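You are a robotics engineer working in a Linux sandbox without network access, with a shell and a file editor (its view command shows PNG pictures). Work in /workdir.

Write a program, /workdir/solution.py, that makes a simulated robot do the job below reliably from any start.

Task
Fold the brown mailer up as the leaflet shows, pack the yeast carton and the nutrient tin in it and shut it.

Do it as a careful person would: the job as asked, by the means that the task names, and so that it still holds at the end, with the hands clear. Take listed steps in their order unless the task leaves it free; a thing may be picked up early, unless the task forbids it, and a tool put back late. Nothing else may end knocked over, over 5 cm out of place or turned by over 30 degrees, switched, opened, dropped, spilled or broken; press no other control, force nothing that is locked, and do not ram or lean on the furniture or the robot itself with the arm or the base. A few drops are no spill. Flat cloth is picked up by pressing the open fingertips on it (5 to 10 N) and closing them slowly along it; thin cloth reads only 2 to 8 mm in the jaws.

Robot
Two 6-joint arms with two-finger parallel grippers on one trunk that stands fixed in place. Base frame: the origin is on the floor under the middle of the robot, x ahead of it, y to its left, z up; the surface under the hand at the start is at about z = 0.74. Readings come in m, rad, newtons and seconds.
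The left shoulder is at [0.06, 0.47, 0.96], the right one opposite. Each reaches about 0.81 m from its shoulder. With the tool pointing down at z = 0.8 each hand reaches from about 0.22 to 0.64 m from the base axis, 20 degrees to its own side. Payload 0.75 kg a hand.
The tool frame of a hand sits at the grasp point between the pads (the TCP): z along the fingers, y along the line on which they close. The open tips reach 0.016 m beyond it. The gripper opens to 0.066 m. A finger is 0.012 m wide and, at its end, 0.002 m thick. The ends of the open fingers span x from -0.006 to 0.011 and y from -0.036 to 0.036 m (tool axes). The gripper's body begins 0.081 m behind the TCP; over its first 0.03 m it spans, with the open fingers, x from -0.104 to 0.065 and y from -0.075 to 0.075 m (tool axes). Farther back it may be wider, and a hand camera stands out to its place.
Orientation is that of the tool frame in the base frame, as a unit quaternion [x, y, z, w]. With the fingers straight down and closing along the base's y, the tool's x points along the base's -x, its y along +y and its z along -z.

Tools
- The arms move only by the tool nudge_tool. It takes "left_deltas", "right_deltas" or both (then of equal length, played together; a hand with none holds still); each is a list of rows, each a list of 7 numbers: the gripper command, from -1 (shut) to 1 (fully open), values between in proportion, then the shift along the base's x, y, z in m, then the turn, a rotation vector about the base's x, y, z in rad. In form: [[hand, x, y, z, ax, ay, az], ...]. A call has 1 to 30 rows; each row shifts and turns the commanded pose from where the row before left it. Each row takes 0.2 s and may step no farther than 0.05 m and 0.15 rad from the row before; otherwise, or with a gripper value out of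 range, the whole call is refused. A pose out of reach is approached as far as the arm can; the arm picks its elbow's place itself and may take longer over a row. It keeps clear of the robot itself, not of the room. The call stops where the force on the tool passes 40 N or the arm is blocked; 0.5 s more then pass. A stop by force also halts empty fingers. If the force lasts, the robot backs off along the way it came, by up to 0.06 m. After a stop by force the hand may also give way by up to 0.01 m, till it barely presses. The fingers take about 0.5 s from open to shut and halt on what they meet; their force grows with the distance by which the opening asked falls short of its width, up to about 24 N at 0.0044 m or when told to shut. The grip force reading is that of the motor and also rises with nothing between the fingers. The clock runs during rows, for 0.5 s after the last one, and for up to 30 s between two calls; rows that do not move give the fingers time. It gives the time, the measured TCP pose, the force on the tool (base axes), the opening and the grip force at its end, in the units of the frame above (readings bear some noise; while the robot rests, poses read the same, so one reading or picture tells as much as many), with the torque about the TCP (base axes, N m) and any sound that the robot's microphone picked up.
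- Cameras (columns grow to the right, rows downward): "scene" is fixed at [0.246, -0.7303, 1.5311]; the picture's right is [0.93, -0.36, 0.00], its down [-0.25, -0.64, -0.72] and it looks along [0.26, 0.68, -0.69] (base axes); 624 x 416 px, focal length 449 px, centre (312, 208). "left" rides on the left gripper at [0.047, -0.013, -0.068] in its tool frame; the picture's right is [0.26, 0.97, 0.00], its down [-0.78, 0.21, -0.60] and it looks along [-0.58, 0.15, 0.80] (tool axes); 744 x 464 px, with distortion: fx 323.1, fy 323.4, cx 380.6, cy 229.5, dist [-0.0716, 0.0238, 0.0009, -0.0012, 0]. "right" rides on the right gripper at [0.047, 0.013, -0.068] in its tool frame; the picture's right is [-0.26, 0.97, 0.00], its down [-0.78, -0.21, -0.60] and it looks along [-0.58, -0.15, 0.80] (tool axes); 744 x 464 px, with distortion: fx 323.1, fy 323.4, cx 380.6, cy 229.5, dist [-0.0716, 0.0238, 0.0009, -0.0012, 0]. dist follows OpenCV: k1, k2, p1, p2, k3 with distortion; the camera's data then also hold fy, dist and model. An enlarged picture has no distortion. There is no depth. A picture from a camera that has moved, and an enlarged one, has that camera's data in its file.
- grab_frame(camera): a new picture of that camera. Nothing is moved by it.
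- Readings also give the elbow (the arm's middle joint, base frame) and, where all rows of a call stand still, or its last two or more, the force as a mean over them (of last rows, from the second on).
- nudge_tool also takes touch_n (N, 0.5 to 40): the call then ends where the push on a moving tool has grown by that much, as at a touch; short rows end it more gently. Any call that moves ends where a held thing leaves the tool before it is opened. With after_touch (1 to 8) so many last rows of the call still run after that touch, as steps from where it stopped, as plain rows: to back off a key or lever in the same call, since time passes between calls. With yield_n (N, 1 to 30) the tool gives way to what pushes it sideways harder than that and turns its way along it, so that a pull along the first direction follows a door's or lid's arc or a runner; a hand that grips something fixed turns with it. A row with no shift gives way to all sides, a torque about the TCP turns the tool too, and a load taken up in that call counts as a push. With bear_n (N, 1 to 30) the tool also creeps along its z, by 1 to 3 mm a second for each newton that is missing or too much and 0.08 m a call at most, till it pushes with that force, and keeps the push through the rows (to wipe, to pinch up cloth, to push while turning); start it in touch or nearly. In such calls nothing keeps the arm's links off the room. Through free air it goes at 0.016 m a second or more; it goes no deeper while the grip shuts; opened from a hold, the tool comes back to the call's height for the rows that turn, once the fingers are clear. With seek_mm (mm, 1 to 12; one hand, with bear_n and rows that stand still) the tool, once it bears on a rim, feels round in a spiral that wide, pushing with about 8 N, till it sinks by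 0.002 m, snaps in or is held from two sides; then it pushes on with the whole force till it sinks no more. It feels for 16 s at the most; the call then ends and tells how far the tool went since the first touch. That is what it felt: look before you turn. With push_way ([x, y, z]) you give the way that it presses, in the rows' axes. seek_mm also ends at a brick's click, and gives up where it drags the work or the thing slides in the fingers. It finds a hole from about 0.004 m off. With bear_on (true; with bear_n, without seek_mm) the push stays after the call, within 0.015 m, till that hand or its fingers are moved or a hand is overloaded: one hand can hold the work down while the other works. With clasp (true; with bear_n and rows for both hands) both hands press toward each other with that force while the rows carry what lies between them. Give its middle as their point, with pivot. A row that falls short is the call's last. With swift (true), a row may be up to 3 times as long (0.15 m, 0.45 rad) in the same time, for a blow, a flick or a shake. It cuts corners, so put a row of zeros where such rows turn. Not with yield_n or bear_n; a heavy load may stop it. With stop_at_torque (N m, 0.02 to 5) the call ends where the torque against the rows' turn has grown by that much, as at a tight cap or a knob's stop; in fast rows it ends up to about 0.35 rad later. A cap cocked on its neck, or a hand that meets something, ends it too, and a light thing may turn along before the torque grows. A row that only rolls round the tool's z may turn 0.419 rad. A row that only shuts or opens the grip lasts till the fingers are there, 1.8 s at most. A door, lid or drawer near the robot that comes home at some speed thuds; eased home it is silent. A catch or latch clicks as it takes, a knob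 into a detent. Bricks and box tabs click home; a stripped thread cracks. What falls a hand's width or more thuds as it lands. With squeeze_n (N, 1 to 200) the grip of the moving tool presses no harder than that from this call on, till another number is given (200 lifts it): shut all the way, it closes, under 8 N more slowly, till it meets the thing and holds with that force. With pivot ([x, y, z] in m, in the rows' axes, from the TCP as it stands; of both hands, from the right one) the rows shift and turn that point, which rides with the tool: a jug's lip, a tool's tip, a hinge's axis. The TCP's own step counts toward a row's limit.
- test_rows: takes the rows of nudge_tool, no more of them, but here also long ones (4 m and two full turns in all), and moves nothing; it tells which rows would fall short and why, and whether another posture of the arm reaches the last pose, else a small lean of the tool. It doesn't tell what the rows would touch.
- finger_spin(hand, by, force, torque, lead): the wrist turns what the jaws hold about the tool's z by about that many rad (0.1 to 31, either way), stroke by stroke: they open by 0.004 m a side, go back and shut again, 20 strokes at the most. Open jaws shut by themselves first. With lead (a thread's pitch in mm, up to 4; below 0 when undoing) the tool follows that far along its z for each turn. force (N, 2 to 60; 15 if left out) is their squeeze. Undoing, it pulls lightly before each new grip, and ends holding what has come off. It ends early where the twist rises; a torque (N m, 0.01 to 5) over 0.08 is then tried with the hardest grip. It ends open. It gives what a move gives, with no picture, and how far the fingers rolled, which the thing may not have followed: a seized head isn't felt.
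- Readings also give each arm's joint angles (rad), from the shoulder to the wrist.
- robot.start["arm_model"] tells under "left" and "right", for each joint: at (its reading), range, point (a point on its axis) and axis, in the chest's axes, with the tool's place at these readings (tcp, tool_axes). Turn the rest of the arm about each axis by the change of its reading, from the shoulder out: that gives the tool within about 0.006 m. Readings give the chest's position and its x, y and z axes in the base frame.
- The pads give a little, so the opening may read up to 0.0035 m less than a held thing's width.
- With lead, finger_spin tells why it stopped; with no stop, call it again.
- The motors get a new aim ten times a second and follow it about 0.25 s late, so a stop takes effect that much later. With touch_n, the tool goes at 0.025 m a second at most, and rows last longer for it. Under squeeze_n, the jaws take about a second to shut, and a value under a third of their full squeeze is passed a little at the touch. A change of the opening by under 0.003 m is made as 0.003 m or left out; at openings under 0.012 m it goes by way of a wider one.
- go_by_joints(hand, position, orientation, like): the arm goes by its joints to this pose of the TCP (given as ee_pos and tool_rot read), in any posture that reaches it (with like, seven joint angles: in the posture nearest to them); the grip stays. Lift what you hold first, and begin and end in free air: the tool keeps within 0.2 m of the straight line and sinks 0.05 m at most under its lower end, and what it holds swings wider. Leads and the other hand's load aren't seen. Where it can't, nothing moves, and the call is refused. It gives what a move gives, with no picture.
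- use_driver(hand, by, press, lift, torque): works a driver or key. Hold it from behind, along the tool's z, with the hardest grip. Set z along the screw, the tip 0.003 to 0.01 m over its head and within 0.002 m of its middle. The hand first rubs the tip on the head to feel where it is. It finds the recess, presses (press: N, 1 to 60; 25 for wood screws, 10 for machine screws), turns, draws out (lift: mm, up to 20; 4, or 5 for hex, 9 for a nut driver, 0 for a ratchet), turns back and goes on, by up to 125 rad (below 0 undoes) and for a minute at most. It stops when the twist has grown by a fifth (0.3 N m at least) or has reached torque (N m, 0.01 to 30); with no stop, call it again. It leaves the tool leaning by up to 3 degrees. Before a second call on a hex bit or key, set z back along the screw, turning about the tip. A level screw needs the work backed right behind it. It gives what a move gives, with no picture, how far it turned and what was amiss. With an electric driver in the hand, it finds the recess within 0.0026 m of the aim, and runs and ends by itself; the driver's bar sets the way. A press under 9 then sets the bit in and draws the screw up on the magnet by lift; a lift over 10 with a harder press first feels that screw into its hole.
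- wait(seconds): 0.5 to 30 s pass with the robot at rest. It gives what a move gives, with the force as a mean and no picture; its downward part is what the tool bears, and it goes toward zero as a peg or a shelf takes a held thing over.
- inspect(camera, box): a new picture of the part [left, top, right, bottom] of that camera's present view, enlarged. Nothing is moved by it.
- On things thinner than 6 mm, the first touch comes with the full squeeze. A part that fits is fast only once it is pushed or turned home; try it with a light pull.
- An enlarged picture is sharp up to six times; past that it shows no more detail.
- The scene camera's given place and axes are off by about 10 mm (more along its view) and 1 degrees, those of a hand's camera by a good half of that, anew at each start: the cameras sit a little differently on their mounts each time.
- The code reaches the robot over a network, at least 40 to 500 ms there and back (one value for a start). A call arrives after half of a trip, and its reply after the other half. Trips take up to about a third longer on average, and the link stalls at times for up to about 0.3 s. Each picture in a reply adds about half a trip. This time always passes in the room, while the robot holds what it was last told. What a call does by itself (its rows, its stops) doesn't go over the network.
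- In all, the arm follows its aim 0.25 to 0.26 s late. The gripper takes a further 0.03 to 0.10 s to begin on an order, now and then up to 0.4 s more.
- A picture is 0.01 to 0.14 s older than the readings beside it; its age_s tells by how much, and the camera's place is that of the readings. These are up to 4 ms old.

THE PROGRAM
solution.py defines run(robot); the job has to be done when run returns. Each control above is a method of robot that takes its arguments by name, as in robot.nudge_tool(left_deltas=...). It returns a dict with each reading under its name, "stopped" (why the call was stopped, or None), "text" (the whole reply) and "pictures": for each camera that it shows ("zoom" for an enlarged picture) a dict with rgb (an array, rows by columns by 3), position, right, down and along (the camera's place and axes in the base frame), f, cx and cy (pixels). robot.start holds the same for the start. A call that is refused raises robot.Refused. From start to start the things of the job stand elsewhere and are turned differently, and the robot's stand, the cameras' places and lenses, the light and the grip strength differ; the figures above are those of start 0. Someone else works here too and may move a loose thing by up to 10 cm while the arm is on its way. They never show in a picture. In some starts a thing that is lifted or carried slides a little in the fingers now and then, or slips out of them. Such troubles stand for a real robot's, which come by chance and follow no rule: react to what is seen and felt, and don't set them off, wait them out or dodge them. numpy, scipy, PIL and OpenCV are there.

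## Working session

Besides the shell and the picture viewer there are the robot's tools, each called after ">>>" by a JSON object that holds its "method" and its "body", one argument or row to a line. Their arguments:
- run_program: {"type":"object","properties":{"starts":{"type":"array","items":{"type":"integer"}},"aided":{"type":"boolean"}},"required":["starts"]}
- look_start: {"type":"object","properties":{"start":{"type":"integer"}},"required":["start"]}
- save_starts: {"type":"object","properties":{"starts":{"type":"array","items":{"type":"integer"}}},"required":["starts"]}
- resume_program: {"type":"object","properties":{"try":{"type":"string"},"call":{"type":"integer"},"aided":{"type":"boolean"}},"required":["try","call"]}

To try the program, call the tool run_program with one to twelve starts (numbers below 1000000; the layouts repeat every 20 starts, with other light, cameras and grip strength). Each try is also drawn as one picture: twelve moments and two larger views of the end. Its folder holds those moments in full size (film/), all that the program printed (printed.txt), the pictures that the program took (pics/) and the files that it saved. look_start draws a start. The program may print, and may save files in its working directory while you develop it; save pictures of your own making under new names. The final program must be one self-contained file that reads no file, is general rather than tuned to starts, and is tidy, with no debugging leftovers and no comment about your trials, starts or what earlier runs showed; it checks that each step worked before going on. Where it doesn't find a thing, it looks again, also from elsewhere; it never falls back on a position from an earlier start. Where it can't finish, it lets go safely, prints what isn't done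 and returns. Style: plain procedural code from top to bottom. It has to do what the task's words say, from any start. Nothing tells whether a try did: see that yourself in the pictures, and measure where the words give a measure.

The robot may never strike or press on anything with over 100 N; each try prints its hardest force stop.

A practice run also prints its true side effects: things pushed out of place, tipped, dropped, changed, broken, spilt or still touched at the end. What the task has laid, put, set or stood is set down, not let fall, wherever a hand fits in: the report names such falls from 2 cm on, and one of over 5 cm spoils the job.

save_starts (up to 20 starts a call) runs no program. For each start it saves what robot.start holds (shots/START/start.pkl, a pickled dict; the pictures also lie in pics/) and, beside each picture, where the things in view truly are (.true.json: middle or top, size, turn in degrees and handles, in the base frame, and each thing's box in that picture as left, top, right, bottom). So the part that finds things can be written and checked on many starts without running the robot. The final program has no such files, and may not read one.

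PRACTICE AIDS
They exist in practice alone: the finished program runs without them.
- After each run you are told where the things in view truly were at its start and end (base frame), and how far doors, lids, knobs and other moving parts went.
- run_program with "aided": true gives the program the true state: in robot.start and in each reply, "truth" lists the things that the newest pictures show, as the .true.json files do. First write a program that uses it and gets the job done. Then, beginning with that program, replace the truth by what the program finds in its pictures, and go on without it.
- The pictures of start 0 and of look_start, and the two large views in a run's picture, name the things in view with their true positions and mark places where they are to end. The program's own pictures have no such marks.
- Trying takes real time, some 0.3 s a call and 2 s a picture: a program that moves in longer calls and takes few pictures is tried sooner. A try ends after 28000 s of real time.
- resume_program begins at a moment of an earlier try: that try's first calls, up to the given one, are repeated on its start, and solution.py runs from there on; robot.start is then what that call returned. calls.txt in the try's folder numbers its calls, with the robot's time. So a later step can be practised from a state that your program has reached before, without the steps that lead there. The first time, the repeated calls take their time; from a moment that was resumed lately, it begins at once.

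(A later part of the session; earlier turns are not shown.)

```bash
cd /workdir; cat src/b_model.py src/c_vision.py
```

```text
# ---------------------------------------------------------------- the mailer's shape

BOARD = 0.0029


def arc(u, v, radius, start, end, count):
    return [(u + radius * cos(a), v + radius * sin(a)) for a in np.linspace(start, end, count)]


def die_cut():
    """Each panel's parent, a point of its crease, the way it extends and its outline (given in mm)."""
    def mirrored(half, by):
        return half + [(u * by[0], v * by[1]) for u, v in half[::-1]]

    panels = {"base": (None, (0, 0), (1, 0), mirrored([(-61.5, 93.3), (61.5, 93.3)], (1, -1)))}
    for name, parent, u, half in (
            ("front", "base", -61.5, [(-61.5, 90), (-121.7, 90)] + arc(-121.7, 0, 10.6, 90, 15, 4)),
            ("back", "base", 61.5, [(61.5, 90), (121.7, 90), (121.7, 83.6), (122.8, 83.6)]),
            ("lid", "back", 122.8, [(122.8, 82), (242.4, 82)]),
            ("tuck", "lid", 242.4, [(242.4, 76.9)] + arc(274.5, 56, 20.9, 90, 0, 5))):
        panels[name] = (parent, (u, 0), (np.sign(u), 0), mirrored(half, (1, -1)))
    ear = [(64.4, 90), (64.4, 142.4), (68, 146.4), (103.9, 146.4), (117.6, 121.6), (119.5, 90)]
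    wing = [(124.2, 82), (130, 98.9), (143.7, 113.3), (158.2, 123.8), (174.9, 133.1), (216.3, 133.1), (234.2, 82)]
    inner = [(58.4, 161.1), (55.5, 218.7), (43.8, 218.7), (42.2, 221.8), (22.2, 221.8), (20.6, 218.7)]
    for hand, s in SIDE.items():
        for name, parent, outline in (
                ("front ear", "front", [(-u, v) for u, v in ear]), ("back ear", "back", ear), ("wing", "lid", wing),
                ("outer", "base", mirrored([(61.5, 93.3), (62.6, 99), (62.6, 154.1)], (-1, 1))),
                ("top", hand + " outer", mirrored([(58.4, 154.1), (58.4, 161.1)], (-1, 1))),
                ("inner", hand + " top", mirrored(inner, (-1, 1)))):
            panels[hand + " " + name] = (parent, (0, s * outline[0][1]), (0, s), [(u, s * v) for u, v in outline])
    return {name: SimpleNamespace(parent=parent, crease=np.r_[at, 0] / 1000, way=np.r_[way, 0.0], outline=np.array(outline) / 1000)
            for name, (parent, at, way, outline) in panels.items()}


PANELS = die_cut()
NAMES = list(PANELS)
SLOTS = [np.array([(19.3, 83.8), (45.1, 83.8), (45.1, 88.6), (19.3, 88.6)]) * (a, b) / 1000 for a in (1, -1) for b in (1, -1)]
SHAPES = list(enumerate(panel.outline for panel in PANELS.values()))


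def chart_cell(points):
    return np.clip(np.round((points[..., :2] + (0.13, 0.23)) * 4000), 0, (1759, 1839)).astype(np.int32)


def draw_chart():
    """The flat blank as a raster of panel numbers."""
    chart = np.full((1840, 1760), -1, np.int16)
    for number, outline in SHAPES + [(-1, slot) for slot in SLOTS]:
        cv2.fillPoly(chart, [chart_cell(outline)], number)
    return chart


CHART = draw_chart()


def panel_at(points):
    cell = chart_cell(points)
    return CHART[cell[..., 1], cell[..., 0]]


def sample_edges():
    """Points along the cut edges and the backs of the creases, with their panel, direction and outward normal."""
    rows = []
    for number, outline in SHAPES + [(0, slot) for slot in SLOTS]:
        parent = PANELS[NAMES[number]].parent
        for a, b in zip(outline, np.roll(outline, -1, 0)):
            length = np.linalg.norm(b - a)
            count, along = round(length / 0.003), (b - a) / length
            for point in a + np.outer((np.arange(count) + 0.5) / max(count, 1), b - a):
                for out in (along[::-1] * (1, -1), along[::-1] * (-1, 1)):
                    beyond = panel_at(point + 0.0007 * out)
                    if beyond < 0:
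                        rows.append(np.r_[point, 0, along, 0, out, 0, number, 1])
                    elif NAMES[beyond] == parent:
                        rows.append(np.r_[point + 0.0012 * out, -0.0012, along, 0, out, -1, number, 0])
    rows = np.array(rows)
    return SimpleNamespace(at=rows[:, :3], along=rows[:, 3:6], out=rows[:, 6:9], panel=rows[:, 9].astype(int), cut=rows[:, 10] > 0)


EDGES = sample_edges()


def box_axes(place=None):
    return turn(UP * (S.place if place is None else place)[2])


def spot(u, v, z=0.0):
    """A point of the mailer's frame in the robot's."""
    return np.r_[S.place[:2], TABLE] + box_axes() @ (u, v, z)


def panel_poses(place, fold):
    """For each panel, the rotation and shift that take it from the flat blank to where it is."""
    poses = {"base": (box_axes(place), np.r_[place[:2], TABLE + BOARD / 2])}
    for name in NAMES[1:]:
        panel = PANELS[name]
        R, t = poses[panel.parent]
        bend = turn(np.radians(fold[name]) * np.array([panel.way[1], -panel.way[0], 0]))
        poses[name] = (R @ bend, t + R @ (panel.crease - bend @ panel.crease))
    return np.array([R for R, _ in poses.values()]), np.array([t for _, t in poses.values()])


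def placed(poses, panel, points):
    return np.einsum("nij,nj->ni", poses[0][panel], points) + poses[1][panel]


def cast(origin, rays, poses):
    """The first panel that each ray meets, or -1."""
    first, nearest = np.full(len(rays), -1), np.full(len(rays), 9.0)
    for (number, outline), R, t in zip(SHAPES, *poses):
        o, (u, v, w) = (origin - t) @ R, R.T @ rays.T
        far = (np.sign(o[2]) * BOARD / 2 - o[2]) / (w + 1e-12)
        u, v, low, high = o[0] + u * far, o[1] + v * far, outline.min(0), outline.max(0)
        hit = np.flatnonzero((u > low[0]) & (u < high[0]) & (v > low[1]) & (v < high[1]) & (far > 0) & (far < nearest))
        hit = hit[panel_at(np.c_[u[hit], v[hit]]) == number]
        first[hit], nearest[hit] = number, far[hit]
    return first


# ---------------------------------------------------------------- seeing

def box_corners(x, y, z):
    return np.array([(a, b, c) for a in x for b in y for c in z], float)


def hand_hulls(gap):
    """Convex pieces of a hand, measured from the middle between its fingertips: two fingers, then the body."""
    fingers = [np.vstack([box_corners((-wide, wide), (s * gap / 2, s * (gap / 2 + thick)), (z,))
                          for z, wide, thick in ((0, 0.006, 0.003), (-0.066, 0.03, 0.028), (-0.097, 0.035, 0.045))])
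               for s in (1, -1)]
    return fingers + [box_corners((-0.104, 0.065), (-0.075, 0.075), (-0.097, -0.16)),
                      box_corners((-0.05, 0.05), (-0.05, 0.05), (-0.16, -0.25))]


def pixels(view, points):
    x, y, z = np.moveaxis((points - view.origin) @ view.axes, -1, 0)
    x, y = x / np.maximum(z, 1e-3), y / np.maximum(z, 1e-3)
    r = np.minimum(x * x + y * y, 2.5)
    k1, k2, p1, p2, _ = view.dist
    gain = 1 + k1 * r + k2 * r * r
    bent = np.stack([x * gain + 2 * p1 * x * y + p2 * (r + 2 * x * x), y * gain + 2 * p2 * x * y + p1 * (r + 2 * y * y)], -1)
    return np.where(z[..., None] > 0.01, bent * view.K.diagonal()[:2] + view.K[:2, 2], -999)


def rays_through(view, points):
    flat = cv2.undistortPointsIter(points.reshape(-1, 1, 2).astype(float), view.K, view.dist, None, None, (3, 12, 1e-6))
    return np.c_[flat[:, 0], np.ones(len(flat))] @ view.axes.T


def pick(image, points, outside=0):
    points = np.atleast_2d(points.T).T.astype(np.float32)
    grid = points if points.ndim == 3 else points[:, None]
    values = cv2.remap(image, grid[..., 0], grid[..., 1], cv2.INTER_LINEAR, borderValue=outside)
    return values if points.ndim == 3 else values[:, 0]


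def camera_pose(view, offset, mount):
    p, R, _ = forward(S.arm[view.camera], view.q + offset)
    return p + R @ (view.seat + mount[:3]), R @ turn(mount[3:]) @ view.seat_axes


def make_view(camera, picture):
    """A picture with its camera's best known pose, a measure of brownness and a mask of the hands."""
    rgb = picture["rgb"].astype(np.float32)
    r, g, b = np.moveaxis(cv2.blur(rgb, (3, 3)), -1, 0)
    tint = (r - b) / (r + b + 20)
    card = (tint > np.percentile(tint, 25) + 0.19) & (g > 0.5 * r) & (g < 1.08 * r) & (g - b > 0.3 * (r - g))
    view = SimpleNamespace(
        camera=camera, rgb=rgb, origin=np.array(picture["position"]), dist=np.array(picture.get("dist", np.zeros(5))),
        axes=Rotation.from_matrix(np.c_[picture["right"], picture["down"], picture["along"]]).as_matrix(),
        K=np.array([[picture["f"], 0, picture["cx"]], [0, picture.get("fy", picture["f"]), picture["cy"]], [0, 0, 1]]),
        brown=np.minimum(rgb[..., 0], 20 + 5 * np.clip(rgb[..., 0] - rgb[..., 2], 0, None)),
        card=card.astype(np.uint8), hidden=np.zeros(card.shape, np.uint8))
    if camera in HANDS:
        p, R = read_pose(camera)
        view.q, view.seat, view.seat_axes = motors(camera), (view.origin - p) @ R, R.T @ view.axes
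        view.origin, view.axes = camera_pose(view, S.arm[camera].offset, S.arm[camera].mount)
    for hand in HANDS:
        p, R = true_pose(hand)
        for hull in hand_hulls(S.reply[hand + "_finger_gap"])[:2 if hand == camera else 4]:
            cloud = np.vstack([hull[:, None] * share + hull * (1 - share) for share in (0.25, 0.5)]).reshape(-1, 3)
            corners = pixels(view, cloud @ R.T + p)
            corners = corners[corners[:, 0] != -999]
            if len(corners):
                outline = cv2.convexHull(np.clip(corners, -4000, 4000).astype(np.int32))
                cv2.fillConvexPoly(view.hidden, outline, 1)
                cv2.polylines(view.hidden, [outline], True, 1, 14)
    rows, columns = (4 + 7 * index for index in np.nonzero(view.hidden[4::7, 4::7] == 0))
    view.rays, view.votes = rays_through(view, np.c_[columns, rows]), np.where(card[rows, columns], 1, -1)
    return view


def look(camera):
    return make_view(camera, S.robot.grab_frame(camera=camera)["pictures"][camera])


def outline_in(view, poses):
    """The edge samples that show against the room: their panel, place on it, pixel, direction and outward normal."""
    R, at = poses[0][EDGES.panel], placed(poses, EDGES.panel, EDGES.at)
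    along, out = (np.einsum("nij,nj->ni", R, part) for part in (EDGES.along, EDGES.out))
    sight = (view.origin - at) / np.linalg.norm(view.origin - at, axis=1)[:, None]
    facing = np.sum(sight * R[:, :, 2], 1)
    face = EDGES.at + np.outer(np.sign(facing) * EDGES.cut, UP * BOARD / 2)
    lit = EDGES.cut & (out[:, 2] > 0.4) & (np.sum(sight * out, 1) > 0)  # a cut that faces up is as bright as the card
    corner = np.where(lit[:, None], face * (1, 1, -1), face)
    at = placed(poses, EDGES.panel, corner)
    p = pixels(view, at)
    tangent = pixels(view, at + 1e-4 * along) - p
    tangent /= np.linalg.norm(tangent, axis=1)[:, None] + 1e-12
    normal = tangent[:, ::-1] * (1, -1)
    normal *= np.sign(np.sum(normal * (pixels(view, at + 1e-4 * out) - p), 1))[:, None]
    inside = cast(view.origin, placed(poses, EDGES.panel, face - 0.0025 * EDGES.out) - view.origin, poses)
    free = (pick(view.hidden, p, outside=1) == 0) & np.where(EDGES.cut, (inside == EDGES.panel) & (np.abs(facing) > 0.1), inside >= 0)
    for beyond in (1.5, 4):
        free &= cast(view.origin, rays_through(view, p + beyond * normal), poses) < 0
    return EDGES.panel[free], corner[free], p[free], tangent[free], normal[free]


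def match_edges(view, poses, reach):
    """Find the card's rim in the picture, within reach pixels of where it should show."""
    panel, corner, p, tangent, normal = outline_in(view, poses)
    if not len(panel):
        return SimpleNamespace(panel=panel, corner=corner, at=p, normal=normal, sought=panel)
    steps = np.arange(-reach - 2, reach + 2.1, 0.5)
    line = p[:, None] + normal[:, None] * steps[:, None]
    profile = sum(pick(view.brown, line + tangent[:, None] * aside) for aside in (-1.5, 0, 1.5)) / 3
    drop = (profile[:, :-4] - profile[:, 4:]) * (pick(view.hidden, line[:, 2:-2], outside=1) == 0)
    best = np.clip(np.argmax(drop * (1 - 0.3 * (steps[2:-2] / reach) ** 2), 1), 1, drop.shape[1] - 2)
    a, b, c = (drop[np.arange(len(best)), best + k] for k in (-1, 0, 1))
    shift = steps[best + 2] - 0.35 + 0.5 * np.clip(0.5 * (a - c) / np.minimum(a - 2 * b + c, -1e-6), -1, 1)
    found = b > 12
    return SimpleNamespace(panel=panel[found], corner=corner[found], at=(p + normal * shift[:, None])[found], normal=normal[found], sought=panel)


def fit_mailer(views, place, fold, loose, slack, reaches):
    """Fit the mailer's place and the loose folds to the views. loose gives each fold's doubt in degrees, slack
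    that of the place and of the cameras' positions and axes. The views keep their fitted poses."""
    names = list(loose)
    doubt = np.r_[slack[0], slack[0], 6 * slack[0], [loose[name] for name in names], np.tile(np.repeat(slack[1:], 3), len(views))]
    given = [(view.origin, view.axes) for view in views]

    def apply(x):
        for view, (origin, axes), change in zip(views, given, x[3 + len(names):].reshape(-1, 6)):
            view.origin, view.axes = origin + change[:3], turn(change[3:]) @ axes
        return place + x[:3], {**fold, **{name: fold[name] + change for name, change in zip(names, x[3:])}}

    def misses(x):
        poses = panel_poses(*apply(x * doubt))
        return np.concatenate([np.sum((pixels(view, placed(poses, m.panel, m.corner)) - m.at) * m.normal, 1)
                               for view, m in zip(views, matches)])

    x = np.zeros(len(doubt))
    for reach in reaches:
        poses = panel_poses(*apply(x * doubt))
        matches = [match_edges(view, poses, reach) for view in views]
        miss = misses(x)
        J = np.array([(misses(x + 1e-3 * unit) - miss) / 1e-3 for unit in np.eye(len(x))]).T
        step = np.zeros(len(x))
        for width in (0.7, 0.5, 0.3, 0.2):
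            weight = 0.25 / (1 + ((miss + J @ step) / (reach * width)) ** 2) ** 2
            step = -np.linalg.solve(J.T @ (J * weight[:, None]) + np.eye(len(x)), J.T @ (weight * miss) + x)
        x = x + step
    near = np.abs(misses(x)) < 1.5
    place, fold = apply(x * doubt)
    return SimpleNamespace(place=place, fold=fold, count=near.sum(), share=near.sum() / max(1, sum(len(m.sought) for m in matches)))


def overlap(views, place, fold):
    """How well the mailer, so placed and folded, covers what is brown in the views and nothing else."""
    poses = panel_poses(place, fold)
    return sum(view.votes[cast(view.origin, view.rays, poses) >= 0].sum() for view in views)


def search_place(views, place, fold):
    best = overlap(views, place, fold)
    for step in (0.03, 0.015, 0.007, 0.003):
        while True:
            near = [place + way * step * (1, 1, 6) for way in np.vstack([np.eye(3), -np.eye(3)])]
            scores = [overlap(views, other, fold) for other in near]
            if max(scores) <= best + 2:
                break
            place, best = near[np.argmax(scores)], max(scores)
    return place


def search_folds(views, place, fold, loose):
    """Try each loose fold through its range; it leaves what is expected only for a clearly better overlap."""
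    expected = fold
    for name in list(loose) * 2:
        angles = expected[name] + loose[name] * np.arange(-12, 13) / 2
        angles = angles[(angles > -12) & (angles < 125)]
        scores = [overlap(views, place, {**fold, name: angle}) - 3 * abs(angle - expected[name]) / loose[name] for angle in angles]
        fold = {**fold, name: angles[np.argmax(scores)]}
    return fold


def find_blank(views):
    """Search the table for the flat blank's shape."""
    cell = 0.004
    x, y = np.meshgrid(np.arange(-0.2, 0.9, cell), np.arange(-0.7, 0.7, cell), indexing="ij")
    votes = np.zeros(x.shape, np.float32)
    for view in views:
        p = pixels(view, np.stack([x, y, np.full(x.shape, TABLE)], -1))
        trust = 1 if view.camera in HANDS else 0.3
        votes += trust * np.where(pick(view.card, p), 1, -0.5) * (pick(view.hidden, p, outside=1) == 0)
    around = np.stack(np.meshgrid(*[np.arange(-80, 81) * cell] * 2, 0, indexing="ij"), -1)[:, :, 0]
    best = (-np.inf, None)
    for yaw in np.radians(np.arange(-90, 91, 3)):
        shape = (panel_at(around @ turn(UP * yaw)) >= 0).astype(np.float32)
        score = cv2.matchTemplate(votes, 1.5 * shape - 0.5 * cv2.dilate(shape, np.ones((11, 11))), cv2.TM_CCORR)
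        i, j = np.unravel_index(score.argmax(), score.shape)
        if score[i, j] > best[0]:
            best = (score[i, j], np.array([x[i + 80, 0], y[0, j + 80], yaw]))
    return best[1]


def calibrate(views):
    """From views of the flat blank, find each arm's joint offsets, each camera's seat and the blank's place."""
    seen = []
    for view in views:
        fit = fit_mailer([view], S.place, S.fold, {}, (1e-6, 0.02, 0.1), (40, 30, 20, 12, 8, 5, 3, 3))
        if fit.count > 120 and fit.share > 0.75:
            seen.append(view)
    if min(sum(view.camera == hand for view in seen) for hand in HANDS) < 4:
        return False
    doubt = np.r_[np.tile(np.r_[0.012, 0.008, 0.008, 0.03, 0.015, 0.02, [0.004] * 3, [0.008] * 3], 2), 0.02, 0.02, 0.05]
    middle = spot(0, 0)

    def misses(x):
        y, parts = x * doubt, [0.4 * x]
        for view in seen:
            own = y[12 * HANDS.index(view.camera):]
            origin, axes = camera_pose(view, own[:6], own[6:12])
            moved = turn(UP * y[26])
            error = turn_between(moved @ view.axes, axes)
            shift = origin - (middle + moved @ (view.origin - middle) + (y[24], y[25], 0))
            parts += [1000 * (shift + np.cross(error, 0.13 * axes[:, 2])), 100 * error]
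        return np.concatenate(parts)

    y = least_squares(misses, np.zeros(27), loss="soft_l1").x * doubt
    for hand, own in zip(HANDS, y[:24].reshape(2, 12)):
        arm = S.arm[hand]
        arm.offset, arm.mount = own[:6], own[6:]
        arm.goal = dict(arm.goal, **dict(zip("pR", forward(arm, arm.q + arm.offset))))
    S.place = S.place + y[24:]
    return True
```

```bash
cd /workdir; cat src/d_prepare.py src/e_fold.py
```

```text
# ---------------------------------------------------------------- getting ready

NEAR_PLACE, FAR_PLACE, LEFT_PLACE, MID_PLACE = np.array([(0.332, 0.07, 0), (0.383, 0.125, 0), (0.33, 0.15, 0), (0.36, 0.09, 0)])


def grip_pose(heading, lean=(0, 0)):
    """An attitude given in the mailer's frame."""
    return box_axes() @ attitude(heading, lean)


def pushing(force, arm=(0, 0, 0)):
    """The load of a force put out at the end of arm, counted from between the fingertips."""
    return np.r_[force, np.cross(arm, force)]


def pressing(force):
    return pushing(-force * UP)


def aside(hand):
    return dict(p=np.array([0.28, SIDE[hand] * 0.27 + 0.06, TABLE + 0.2]), R=attitude(-SIDE[hand] * 60), gap=OPEN)


def locate_blank():
    follow({hand: route(hand, aside(hand)) for hand in HANDS}, rest=2)
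    views = [look(camera) for camera in ("scene",) + HANDS]
    S.place = find_blank(views)
    fit = fit_mailer(views[1:], S.place, S.fold, {}, (0.02, 0.006, 0.03), (30, 20, 12, 8, 5, 3))
    S.place = fit.place
    return fit.count > 150 and fit.share > 0.6


def slide_blank(place):
    """Press the blank with both hands and slide it to where both reach what comes next."""
    start, flat = S.place, max(S.fold.values()) < 30
    if flat:
        holds = {hand: turn(-UP * start[2] / 2) @ (-0.02, s * 0.1, BOARD) for hand, s in SIDE.items()}
    else:
        holds = {hand: (-0.015, s * 0.135, BOARD) for hand, s in SIDE.items()}
    follow({hand: route(hand, dict(p=spot(*holds[hand]) + 0.07 * UP, R=attitude(0 if flat else -s * 90, (0, -s * 8)), gap=0),
                        dict(p=spot(*holds[hand]) + 0.015 * UP)) for hand, s in SIDE.items()}, rest=2)
    settle(*HANDS, within=0.003)
    stops = {hand: [dict(p=spot(*holds[hand]), step=0.004, place=start), dict(load=pressing(6))] for hand in HANDS}
    count = int(max(np.linalg.norm(place[:2] - start[:2]) / 0.006, abs(start[2]) / 0.04)) + 1
    for share in np.arange(1, count + 1) / count:
        S.place = start + (place - start) * share
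        for hand in HANDS:
            way = spot(*holds[hand]) - stops[hand][0]["p"]
            drag = np.r_[3 * way / (np.linalg.norm(way) + 0.005), 0, 0, 0]
            stops[hand].append(dict(p=spot(*holds[hand]), load=pressing(6) + drag, place=S.place))
    follow({hand: route(hand, *stops[hand]) for hand in HANDS}, rest=2)
    follow({hand: route(hand, dict(load=NO_LOAD), dict(p=spot(*holds[hand]) + 0.07 * UP, step=0.015)) for hand in HANDS})


# Fingertip place (u, v, z), heading and lean of the left hand for each calibration view; the right hand mirrors them.
SURVEY = (((-0.05, 0.16, 0.13), -45, (0, 0)), ((-0.06, 0.13, 0.07), 0, (-15, -25)), ((0.04, 0.19, 0.08), -90, (25, 10)),
          ((0.12, 0.13, 0.10), -150, (10, -10)), ((0.05, 0.13, 0.07), -100, (-15, -25)), ((0.0, 0.2, 0.07), -70, (5, -40)))


def survey():
    views = []
    for (u, v, z), heading, lean in SURVEY:
        follow({hand: route(hand, dict(p=spot(u, s * v, z), R=grip_pose(s * heading, (lean[0], s * lean[1])), gap=OPEN))
                for hand, s in SIDE.items()}, rest=4)
        views += [look(hand) for hand in HANDS]
    return views


def begin(robot):
    S.robot, S.reply, S.fold = robot, robot.start, dict.fromkeys(NAMES[1:], 0.0)
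    for hand in HANDS:
        set_up_arm(hand)


# ---------------------------------------------------------------- ways to fold

def finger_skin():
    """Points on the shut fingers, measured from their tip."""
    ring = np.array([(a, b) for a in np.linspace(-1, 1, 7) for b in np.linspace(-1, 1, 5) if max(abs(a), abs(b)) == 1])
    return np.vstack([np.c_[ring * (0.006 + 0.33 * back, 0.0025 + 0.31 * back), np.full(len(ring), -back)]
                      for back in np.arange(0, 0.066, 0.001)])


SKIN = finger_skin()


def panel_pose(name, folds):
    rotations, shifts = panel_poses(S.place, {**S.fold, **folds})
    return rotations[NAMES.index(name)], shifts[NAMES.index(name)]


def between(keys, step):
    """Rows of numbers between the key rows, at most step apart in their first column."""
    keys = np.array(keys, float)
    rows = [np.linspace(a, b, int(abs(b[0] - a[0]) / step) + 2)[1:] for a, b in zip(keys, keys[1:])]
    return np.vstack([keys[:1]] + rows)


def sprung(top):
    """The fold at which a crease rests after it has been held at top."""
    return 0.62 * (top - 5.5)


def backed(pose, by, **more):
    """The pose drawn back along its fingers."""
    return dict(pose, p=pose["p"] - by * pose["R"][:, 2], **more)


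def hold(hand, u, v, heading, lean=(0, 0), gap=OPEN, force=16):
    """Press the mailer on the table with the tips of the open fingers."""
    down = dict(p=spot(u, v, BOARD + 0.006 * sin(np.hypot(*lean))), R=grip_pose(heading, lean), gap=gap)
    arrive(hand, dict(down, p=down["p"] - 0.09 * down["R"][:, 2]), dict(p=down["p"] + 0.01 * UP, step=0.02), within=0.002)
    move(hand, dict(down, step=0.004), dict(load=pressing(force)))


def work(hand, *stops, rest=0, **options):
    """Move one hand while the other, which holds the mailer down, braces against its push."""
    points, held, braces = route(hand, *stops), S.arm[OTHER[hand]].goal, []
    for point in points:
        push = point["load"] + pushing(point["load"][:3], point["p"] - held["p"]) * (0, 0, 0, 1, 1, 1)
        braces.append(dict(held, fold=None, load=np.where((1, 1, 0, 0, 0, 1), -0.7 * push, held["load"])))
    return follow({hand: points, OTHER[hand]: braces}, rest, **options)


def let_go(hand):
    goal = S.arm[hand].goal
    move(hand, dict(load=NO_LOAD), dict(p=goal["p"] - 0.07 * goal["R"][:, 2], step=0.02))


def toe_past(hand, point, way):
    """How far the pad of the finger that faces along way has got past the point."""
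    p, R = true_pose(hand)
    toe = p - R[:, 1] * np.sign(R[:, 1] @ way) * S.reply[hand + "_finger_gap"] / 2
    print('toe', (local(toe) * 1000), 'past %.1f' % ((toe - point) @ way * 1000), 'g%.1f/%.0f' % (S.reply[hand + '_finger_gap'] * 1000, S.reply[hand + '_finger_force']))
    return (toe - point) @ way


def glance(hand, loose=()):
    """Correct the mailer's place, and the loose folds, by what this hand's camera sees."""
    fit = fit_mailer([look(hand)], S.place, S.fold, dict(loose), (0.003, 0.0003, 0.002), (16, 10, 6, 4, 3))
    print('glance', (fit.place - S.place) * [1000, 1000, 57.3], np.array([fit.fold[n] for n in dict(loose)]), fit.count, round(fit.share, 2), angs())
    if fit.count > 60 and fit.share > 0.6:
        S.place, S.fold = fit.place, fit.fold


def lever(hand, crease, edge, heading, clear, top=45):
    """Break a flat panel's crease: one finger presses inside it, the other takes the cut edge, and the hand tips over."""
    way = PANELS[crease].way

    def posed(angle, weight, lifting, gap=None):
        R, t = panel_pose(crease, {crease: angle})
        pad = spot(*(np.r_[edge, BOARD] + (clear - OPEN) * way)) + 0.002 * sin(angle) * UP
        span = R @ np.r_[edge, -0.0012] + t - pad
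        half = span / np.linalg.norm(span) * (gap or np.linalg.norm(span)) / 2
        tool = grip_pose(heading, np.degrees(np.arctan2(span[2], span @ box_axes() @ way)) * way[:2])
        return dict(p=pad + half, R=tool, gap=gap or 0.045, load=pushing(-weight * UP, -half) + pushing(lifting * R[:, 2], half), fold={crease: angle})

    flat = posed(0, 0, 0, OPEN)
    arrive(hand, dict(flat, p=flat["p"] + 0.07 * UP), dict(p=flat["p"] + 0.03 * UP, step=0.02), within=0.003)
    glance(hand)
    flat = posed(0, 0, 0, OPEN)
    arrive(hand, dict(flat, p=flat["p"] + 0.007 * UP, step=0.01))
    toe_past(hand, spot(*edge), -box_axes() @ way)
    move(hand, dict(flat, step=0.003), posed(0, 15, 0, OPEN))
    toe_past(hand, spot(*edge), -box_axes() @ way)
    for lifting in (0, 3, 6):
        move(hand, posed(0, 15, lifting), rest=4, squeeze_n=10)
        if toe_past(hand, spot(*edge), -box_axes() @ way) > -0.0005:
            break
    move(hand, *[posed(angle, 15, np.interp(angle, (0, 10, 30), (1, 4, 2))) for angle in np.r_[1.5, 3, 6, np.arange(10, top + 1, 5)]], rest=2)
    look(hand)
    rep(top, hand)
    end = posed(top, 0, 0, OPEN)
    move(hand, dict(gap=OPEN), end, dict(p=end["p"] - 0.03 * end["R"][:, 2], step=0.01), dict(p=end["p"] + 0.1 * UP, R=flat["R"], step=0.03), squeeze_n=200)
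    S.fold[crease] = 18


def pry(hand, crease, panel, edge, way, facing, bite, top):
    """Raise a panel: the closing finger bites on its cut edge, along way, and lifts it by friction."""
    way = np.r_[way, 0] / np.linalg.norm(way)

    def rim(angle):
        R, t = panel_pose(panel, {crease: angle})
        return R @ np.r_[edge, -BOARD / 2] + t

    def posed(angle, gap, force, clear=0.004):
        tool = grip_pose(np.degrees(np.arctan2(way[1], way[0])) + facing, 10 * way[:2])
        inward = box_axes() @ (way * cos(10) + UP * sin(10))
        toe = rim(angle) + under * tool[:, 2] - clear * box_axes() @ way
        return dict(p=toe + inward * OPEN / 2, R=tool, gap=gap, load=pushing(box_axes() @ force, -inward * OPEN / 2), fold={crease: angle})

    under = 0
    beside = posed(S.fold[crease], OPEN, 0 * UP)
    arrive(hand, dict(beside, p=beside["p"] + 0.06 * UP), dict(p=beside["p"] + 0.03 * UP, step=0.02), within=0.003)
    glance(hand, {crease: 4})
    start = S.fold[crease]
    under = np.clip(rim(start)[2] - TABLE, 0, 0.018)
    beside = posed(start, OPEN, 0 * UP)
    arrive(hand, backed(beside, 0.02 + under), backed(beside, 0.006 + under, step=0.01), within=0.0015)
    move(hand, dict(beside, step=0.003), posed(start, OPEN, -4 * UP * (under < 0.004)), rest=1)
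    work(hand, posed(start, 0.03, 0.5 * bite * way), rest=8, squeeze_n=bite / 2)
    top = top if under > 0.004 else 32
    for part in np.array_split(np.r_[start + 1, start + 2, np.arange(start + 4, top + 1, 4)], 1 + (top > 40)):
        work(hand, *[dict(posed(angle, 0.03, 0.5 * bite * way + UP), step=0.005) for angle in part], rest=3)
        look(hand);rep('pry', hand)
    move(hand, {}, rest=18 * (top > 40))
    work(hand, *[posed(angle, OPEN, 0 * UP, 0.008) for angle in np.linspace(top, 0.5 * top, 5)], squeeze_n=200)
    move(hand, dict(p=S.arm[hand].goal["p"] + box_axes() @ (0, 0.05 * SIDE[hand], 0.02), step=0.02))
    S.fold[crease] = 8 if top < 40 else 24


def sweep(hand, crease, panel, edge, heading, bite, end, sway=(0, 0), deep=0.012, way=None):
    """Raise a panel with the pad of one open finger, first by friction on its cut edge, then from behind."""
    start, length = S.fold[crease], (edge - PANELS[crease].crease[:2]) @ PANELS[crease].way[:2]
    way = -PANELS[crease].way if way is None else np.r_[way, 0]
    first = np.clip(length * sin(start) - 0.001, 0, deep)

    def posed(angle, force, clear=0.0):
        R, t = panel_pose(panel, {crease: angle})
        tilt = np.interp(angle, (40, 90), (8, 0))
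        aslant = np.interp(angle, (50, 150), sway)
        tool = grip_pose(heading, (tilt * way + aslant * np.cross(UP, way))[:2])
        inward = box_axes() @ (way * cos(tilt) + UP * sin(tilt))
        under = np.interp(angle, (45, 90), (first, max(deep, 0.015))) * (-tool[:, 2] if angle + tilt < 90 else -R @ way)
        toe = R @ np.r_[edge, -BOARD / 2] + t - under - clear * box_axes() @ way + 0.005 * abs(sin(aslant)) * UP
        return dict(p=toe + inward * OPEN / 2, R=tool, gap=OPEN, load=pushing(box_axes() @ force, -inward * OPEN / 2), fold={crease: angle})

    beside = posed(start, 0 * UP, 0.005 + 0.3 * first)
    arrive(hand, backed(beside, 0.07), backed(beside, 0.008, step=0.02), within=0.002)
    work(hand, dict(beside, step=0.003), dict(posed(start, 0 * UP, 0.002), step=0.003))
    for a0, a1 in ((0, 100), (100, 170)):
        if a0 < end and a1 > start:
            work(hand, *[posed(angle, bite * (np.interp(angle, (15, 45), (1, 0.7)) * way + np.interp(angle, (0, 10, 40, 90, 150), (0, 0.5, 0.3, 0, -0.8)) * UP))
                 for angle in np.linspace(max(a0, start), min(end, a1), 16)[1:]], rest=2)
            look(hand);rep(min(end, a1), hand)
    move(hand, {}, rest=20 * (end > 60))
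    back = [posed(angle, 0 * UP, 0.004) for angle in np.linspace(end, 0.5 * end, 6)]
    work(hand, *back, dict(p=back[-1]["p"] + 0.08 * UP, step=0.02))
    S.fold[crease] = sprung(end - 10)


def pinching(panel, folds, at, toward, facing):
    """The hand's pose with a panel between its pads: the tips at a point of the flat blank, the fingers pointing toward."""
    R, t = panel_pose(panel, folds)
    y, z = facing * UP, np.array([cos(toward), sin(toward), 0])
    return dict(p=R @ np.r_[at, 0] + t, R=R @ np.c_[np.cross(y, z), y, z], fold=folds)


def pinch(hand, panel, at, toward, facing, loose, as_if={}):
    """Take a standing panel between the pads, the hand turned as if the folds were as given."""
    R = pinching(panel, as_if, at, toward, facing)["R"]
    before = backed(dict(pinching(panel, {}, at, toward, facing), R=R), 0.045, gap=0.03)
    arrive(hand, dict(before, p=before["p"] + 0.06 * UP), before, within=0.003)
    glance(hand, loose)
    arrive(hand, dict(pinching(panel, {}, at, toward, facing), R=R, step=0.01), within=0.0015)
    move(hand, dict(gap=0), rest=4)


def unpinch(hand, back=0.025):
    move(hand, dict(load=NO_LOAD), dict(gap=0.024), rest=3)
    free = backed(S.arm[hand].goal, back)
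    move(hand, dict(free, step=0.015), dict(p=free["p"] + 0.06 * UP))


def twist(hand, panel, at, toward, facing, top):
    """Pinch a flap, turn it about its crease, hold it there to set, and ease it back to where it rests."""
    def posed(angle):
        return pinching(panel, {panel: angle}, at, toward, facing)

    pinch(hand, panel, at, toward, facing, {PANELS[panel].parent: 3, panel: 5})
    move(hand, *map(posed, np.linspace(S.fold[panel], top, 24)), rest=18)
    rep(top, hand)
    move(hand, *map(posed, np.linspace(top, sprung(top), 9)))
    unpinch(hand)
    S.fold[panel] = sprung(top)


def hold_front(hand):
    """Hold the tray down by its front wall, which is set upright by it."""
    grip = (-0.097, SIDE[hand] * 0.04), -SIDE[hand] * 28, -SIDE[hand]
    pinch(hand, "front", *grip, {"front": 4}, {"front": 92})
    move(hand, dict(pinching("front", {"front": 90}, *grip), step=0.004), dict(load=pressing(12)))


def hold_back(hand):
    """Hold the back wall upright, and the tray down, by the ear on the hand's own side."""
    s, ear = SIDE[hand], hand + " back ear"
    grip = (0.089, s * 0.131), 180 + s * 37, s
    pinch(hand, ear, *grip, {"back": 5, ear: 5}, {"back": 88})
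    move(hand, dict(pinching(ear, {"back": 90, ear: 78}, *grip), step=0.004), dict(load=pressing(12)))


def against(panel, folds, at, R):
    """Where the tip of the shut fingers is when they touch the panel's outer face, with the tip over the point at."""
    axes, t = panel_pose(panel, folds)
    skin = SKIN @ R.T @ axes + np.r_[at, 0]
    over = panel_at(skin) == NAMES.index(panel)
    return axes @ np.r_[at, -skin[over, 2].max(initial=0) - BOARD / 2] + t, axes[:, 2]


def push(hand, panel, at, R, top, force):
    """Fold a flap further with the shut fingers, hold it there to set, and ease it back."""
    def posed(angle, clear=0.0):
        p, inward = against(panel, {panel: angle}, at, R)
        return dict(p=p - clear * inward, R=R, gap=0, load=pushing(force * inward * (clear == 0)), fold={panel: angle})

    beside = backed(posed(S.fold[panel], 0.009), 0.04)
    arrive(hand, dict(beside, p=beside["p"] + 0.06 * UP), beside, within=0.003)
    glance(hand, {PANELS[panel].parent: 3, panel: 8})
    arrive(hand, dict(posed(S.fold[panel], 0.009), step=0.02), within=0.002)
    work(hand, *map(posed, np.linspace(S.fold[panel], top, 18)), rest=18)
    back = [posed(angle, 0.006) for angle in np.linspace(top, 0.55 * top, 8)]
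    free = backed(back[-1], 0.04, step=0.02)
    work(hand, *back, free, dict(p=free["p"] + 0.06 * UP))
    S.fold[panel] = sprung(top)


def fold_ear(hand, wall, top=150):
    s, ear = SIDE[hand], f"{hand} {wall} ear"
    if wall == "front":
        twist(hand, ear, (-0.0995, s * 0.132), s * 12, -s, top)
    else:
        push(hand, ear, (0.081, s * 0.136), grip_pose(-s * 90, (0, -s * 44)), 92, 2)
        push(hand, ear, (0.082, s * 0.136), grip_pose(-s * 90, (25, 14 * (hand == "right"))), top, 1)


def side_pose(hand, v, z, lean, gap):
    """The pose with the pad of the finger on the hand's own side ending at (v, z), the hand leant to that side."""
    s = SIDE[hand]
    middle = spot(-0.032, s * (v - cos(lean) * gap / 2), z + sin(lean) * gap / 2)
    return dict(p=middle, R=box_axes() @ attitude(0, (0, -s * lean)) @ turn((0, np.radians(-10 * (hand == "right")), 0)), gap=gap)


def side_folds(hand, wall, slope, bow):
    """A side's folds, from the outer wall's angle, the inner wall's slope and the fold of its own crease."""
    return {hand + " outer": wall, hand + " top": slope - wall - bow, hand + " inner": bow}


def side_point(hand, folds, v):
    """Where a point of the inner wall's underside is, as (v, z) on the hand's own side."""
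    R, t = panel_pose(hand + " inner", folds)
    return ((R @ (0, SIDE[hand] * v, -BOARD / 2) + t - spot(0, 0)) @ box_axes() * (0, SIDE[hand], 1))[1:]


def at_tab(hand, folds, lean, under, gap, clear=0.0, force=(0, 0)):
    """The pose with the outer finger's pad on the tab's edge, its tip under past it, pushing with force (inward, up)."""
    toe = side_point(hand, folds, 0.2218) - under * np.array([sin(lean), cos(lean)]) + (clear, 0)
    return dict(side_pose(hand, *toe, lean, gap), fold=folds, load=pushing(box_axes() @ (0, -SIDE[hand] * force[0], force[1])))


def pry_side(hand):
    """Bite on the tab of the flat inner wall and lift it by friction, so that it rests off the table."""
    beside = at_tab(hand, {}, 12, 0, OPEN, 0.004)
    arrive(hand, backed(beside, 0.09), backed(beside, 0.04), within=0.003)
    glance(hand)
    beside = at_tab(hand, {}, 12, 0, OPEN, 0.004)
    arrive(hand, backed(beside, 0.007, step=0.015), within=0.0015)
    move(hand, dict(beside, step=0.003), at_tab(hand, {}, 12, 0, OPEN, 0.004, (0, -4)), rest=1)
    work(hand, dict(at_tab(hand, {}, 12, 0, OPEN, 0.004, (4, 0)), gap=0.04), rest=8, squeeze_n=4)
    keys = between([(0, 0, 0, 12, 0.058), (34, 4, 15, 14, 0.056), (49, 4, 16, 20, 0.045), (66, 4, 14, 32, 0.04)], 2)
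    for part in np.array_split(keys, 2):
        work(hand, *[dict(at_tab(hand, side_folds(hand, wall, slope, bow), lean, 0, gap, force=(3, 1)), gap=0.04, step=0.005)
                     for slope, wall, bow, lean, gap in part], rest=1)
    move(hand, {}, rest=10)
    move(hand, dict(gap=OPEN), squeeze_n=200)
    move(hand, dict(backed(at_tab(hand, side_folds(hand, 0, 35, 5), 20, 0, OPEN, 0.006), 0.03), step=0.01))
    S.fold.update(side_folds(hand, 0, 26, 2))


def raise_side(hand):
    """Sweep the inner wall up, pinch it, and draw the outer wall upright by it."""
    outer, top, inner = (f"{hand} {name}" for name in ("outer", "top", "inner"))
    arrive(hand, backed(at_tab(hand, {}, 15, 0, OPEN, 0.006), 0.04), within=0.003)
    glance(hand, {top: 8})
    wall, bow, slope = S.fold[outer], S.fold[inner], S.fold[outer] + S.fold[top] + S.fold[inner]

    def posed(slope, lean, under, gap, wall=wall, **more):
        return at_tab(hand, side_folds(hand, wall, slope, bow), lean, under, gap, **more)

    under = np.clip(side_point(hand, {}, 0.2218)[1] - 0.002, 0, 0.016)
    beside = posed(slope, 15, under, OPEN, clear=0.006)
    arrive(hand, backed(beside, under + 0.008, step=0.015), within=0.002)
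    move(hand, dict(beside, step=0.004))
    work(hand, *[posed(*key, force=(1.5, 0.5)) for key in between([(slope, 15, under, OPEN), (max(slope, 48) + 1, 20, 0.018, 0.045), (max(slope, 68) + 2, 20, 0.026, 0.016)], 3)], rest=1)
    move(hand, dict(posed(70, 20, 0.026, BOARD), gap=0), rest=4)
    look(OTHER[hand]);rep('pinched', hand)
    if S.reply[hand + "_finger_gap"] < 0.0008:
        raise Unfinished("the inner wall was missed")
    work(hand, *[dict(posed(70 + angle * 0.18, 20 - angle * 0.18, 0.026, BOARD, angle, force=(1.5 * sin(angle), 1.5 * cos(angle))), gap=0)
                 for angle in np.linspace(wall, 80, 18)], rest=8)
    look(OTHER[hand]);rep(80, hand)
    move(hand, *[dict(posed(slope, 90 - slope, 0.026, BOARD, angle), gap=0) for angle, slope in np.linspace((80, 84), (44, 70), 6)])
    move(hand, dict(gap=0.03), rest=3)
    move(hand, backed(S.arm[hand].goal, 0.045, step=0.015))
    S.fold.update(side_folds(hand, 42, 66, bow))


def roll(hand):
    """Push the inner wall over with one finger while the other backs the outer wall, then shut the jaws on both."""
    s, (outer, top, inner) = SIDE[hand], (f"{hand} {name}" for name in ("outer", "top", "inner"))

    def leading(v, z, lean, gap):
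        middle = spot(-0.018, s * (v + cos(lean) * gap / 2), z - sin(lean) * gap / 2)
        return dict(p=middle, R=box_axes() @ attitude(180, (0, -s * lean)) @ turn((0, np.radians(10), 0)), gap=gap)

    first = leading(*side_point(hand, {}, 0.2218) + (0.018, -0.02), 3, OPEN)
    above = dict(first, p=first["p"] + 0.06 * UP)
    arrive(hand, dict(above, R=grip_pose(-s * 90)), above, first, within=0.003)
    keys = ((0.100, 0.100, 8, OPEN, 75, 15, 5), (0.072, 0.100, 13, OPEN, 90, 20, 10), (0.053, 0.087, 16, OPEN, 90, 45, 18), (0.044, 0.070, 18, OPEN, 90, 64, 20),
            (0.040, 0.053, 15, 0.058, 90, 83, 20), (0.045, 0.032, 8, 0.051, 90, 93, 35), (0.056, 0.020, 3, 0.039, 90, 93, 52), (0.067, 0.015, 0, 0.028, 90, 93, 68))
    work(hand, *[dict(leading(*key), step=0.006, fold={outer: a, top: b, inner: c}) for *key, a, b, c in keys])
    move(hand, dict(leading(0.085, 0.018, 0, 0.01), gap=0.004, step=0.004, fold={top: 80, inner: 100}), rest=3)
    look(hand);rep('shut', hand)
    move(hand, dict(gap=0.016), rest=2)
    move(hand, dict(gap=0), rest=6, squeeze_n=13)
    move(hand, dict(p=S.arm[hand].goal["p"] - 0.005 * UP, load=pressing(12), step=0.002), rest=2)
    look(hand);rep('stroke', hand)
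    move(hand, dict(load=NO_LOAD), squeeze_n=200)
    move(hand, dict(gap=0.04), rest=2)
    S.fold.update({outer: 90, top: 90, inner: 90})
    ridge = leading(0.0868, 0.064, 0, 0)
    move(hand, dict(leading(0.069, 0.085, 0, 0.04), step=0.015), dict(gap=0), rest=2)
    arrive(hand, dict(ridge, p=ridge["p"] + 0.008 * UP), within=0.002)
    move(hand, dict(ridge, step=0.004), dict(load=pressing(24)), rest=3)
    look(hand);rep('ridge', hand)
    move(hand, dict(load=NO_LOAD), dict(p=ridge["p"] + 0.03 * UP), dict(p=spot(-0.04, s * 0.17, 0.15)), dict(R=grip_pose(-s * 90)))
```

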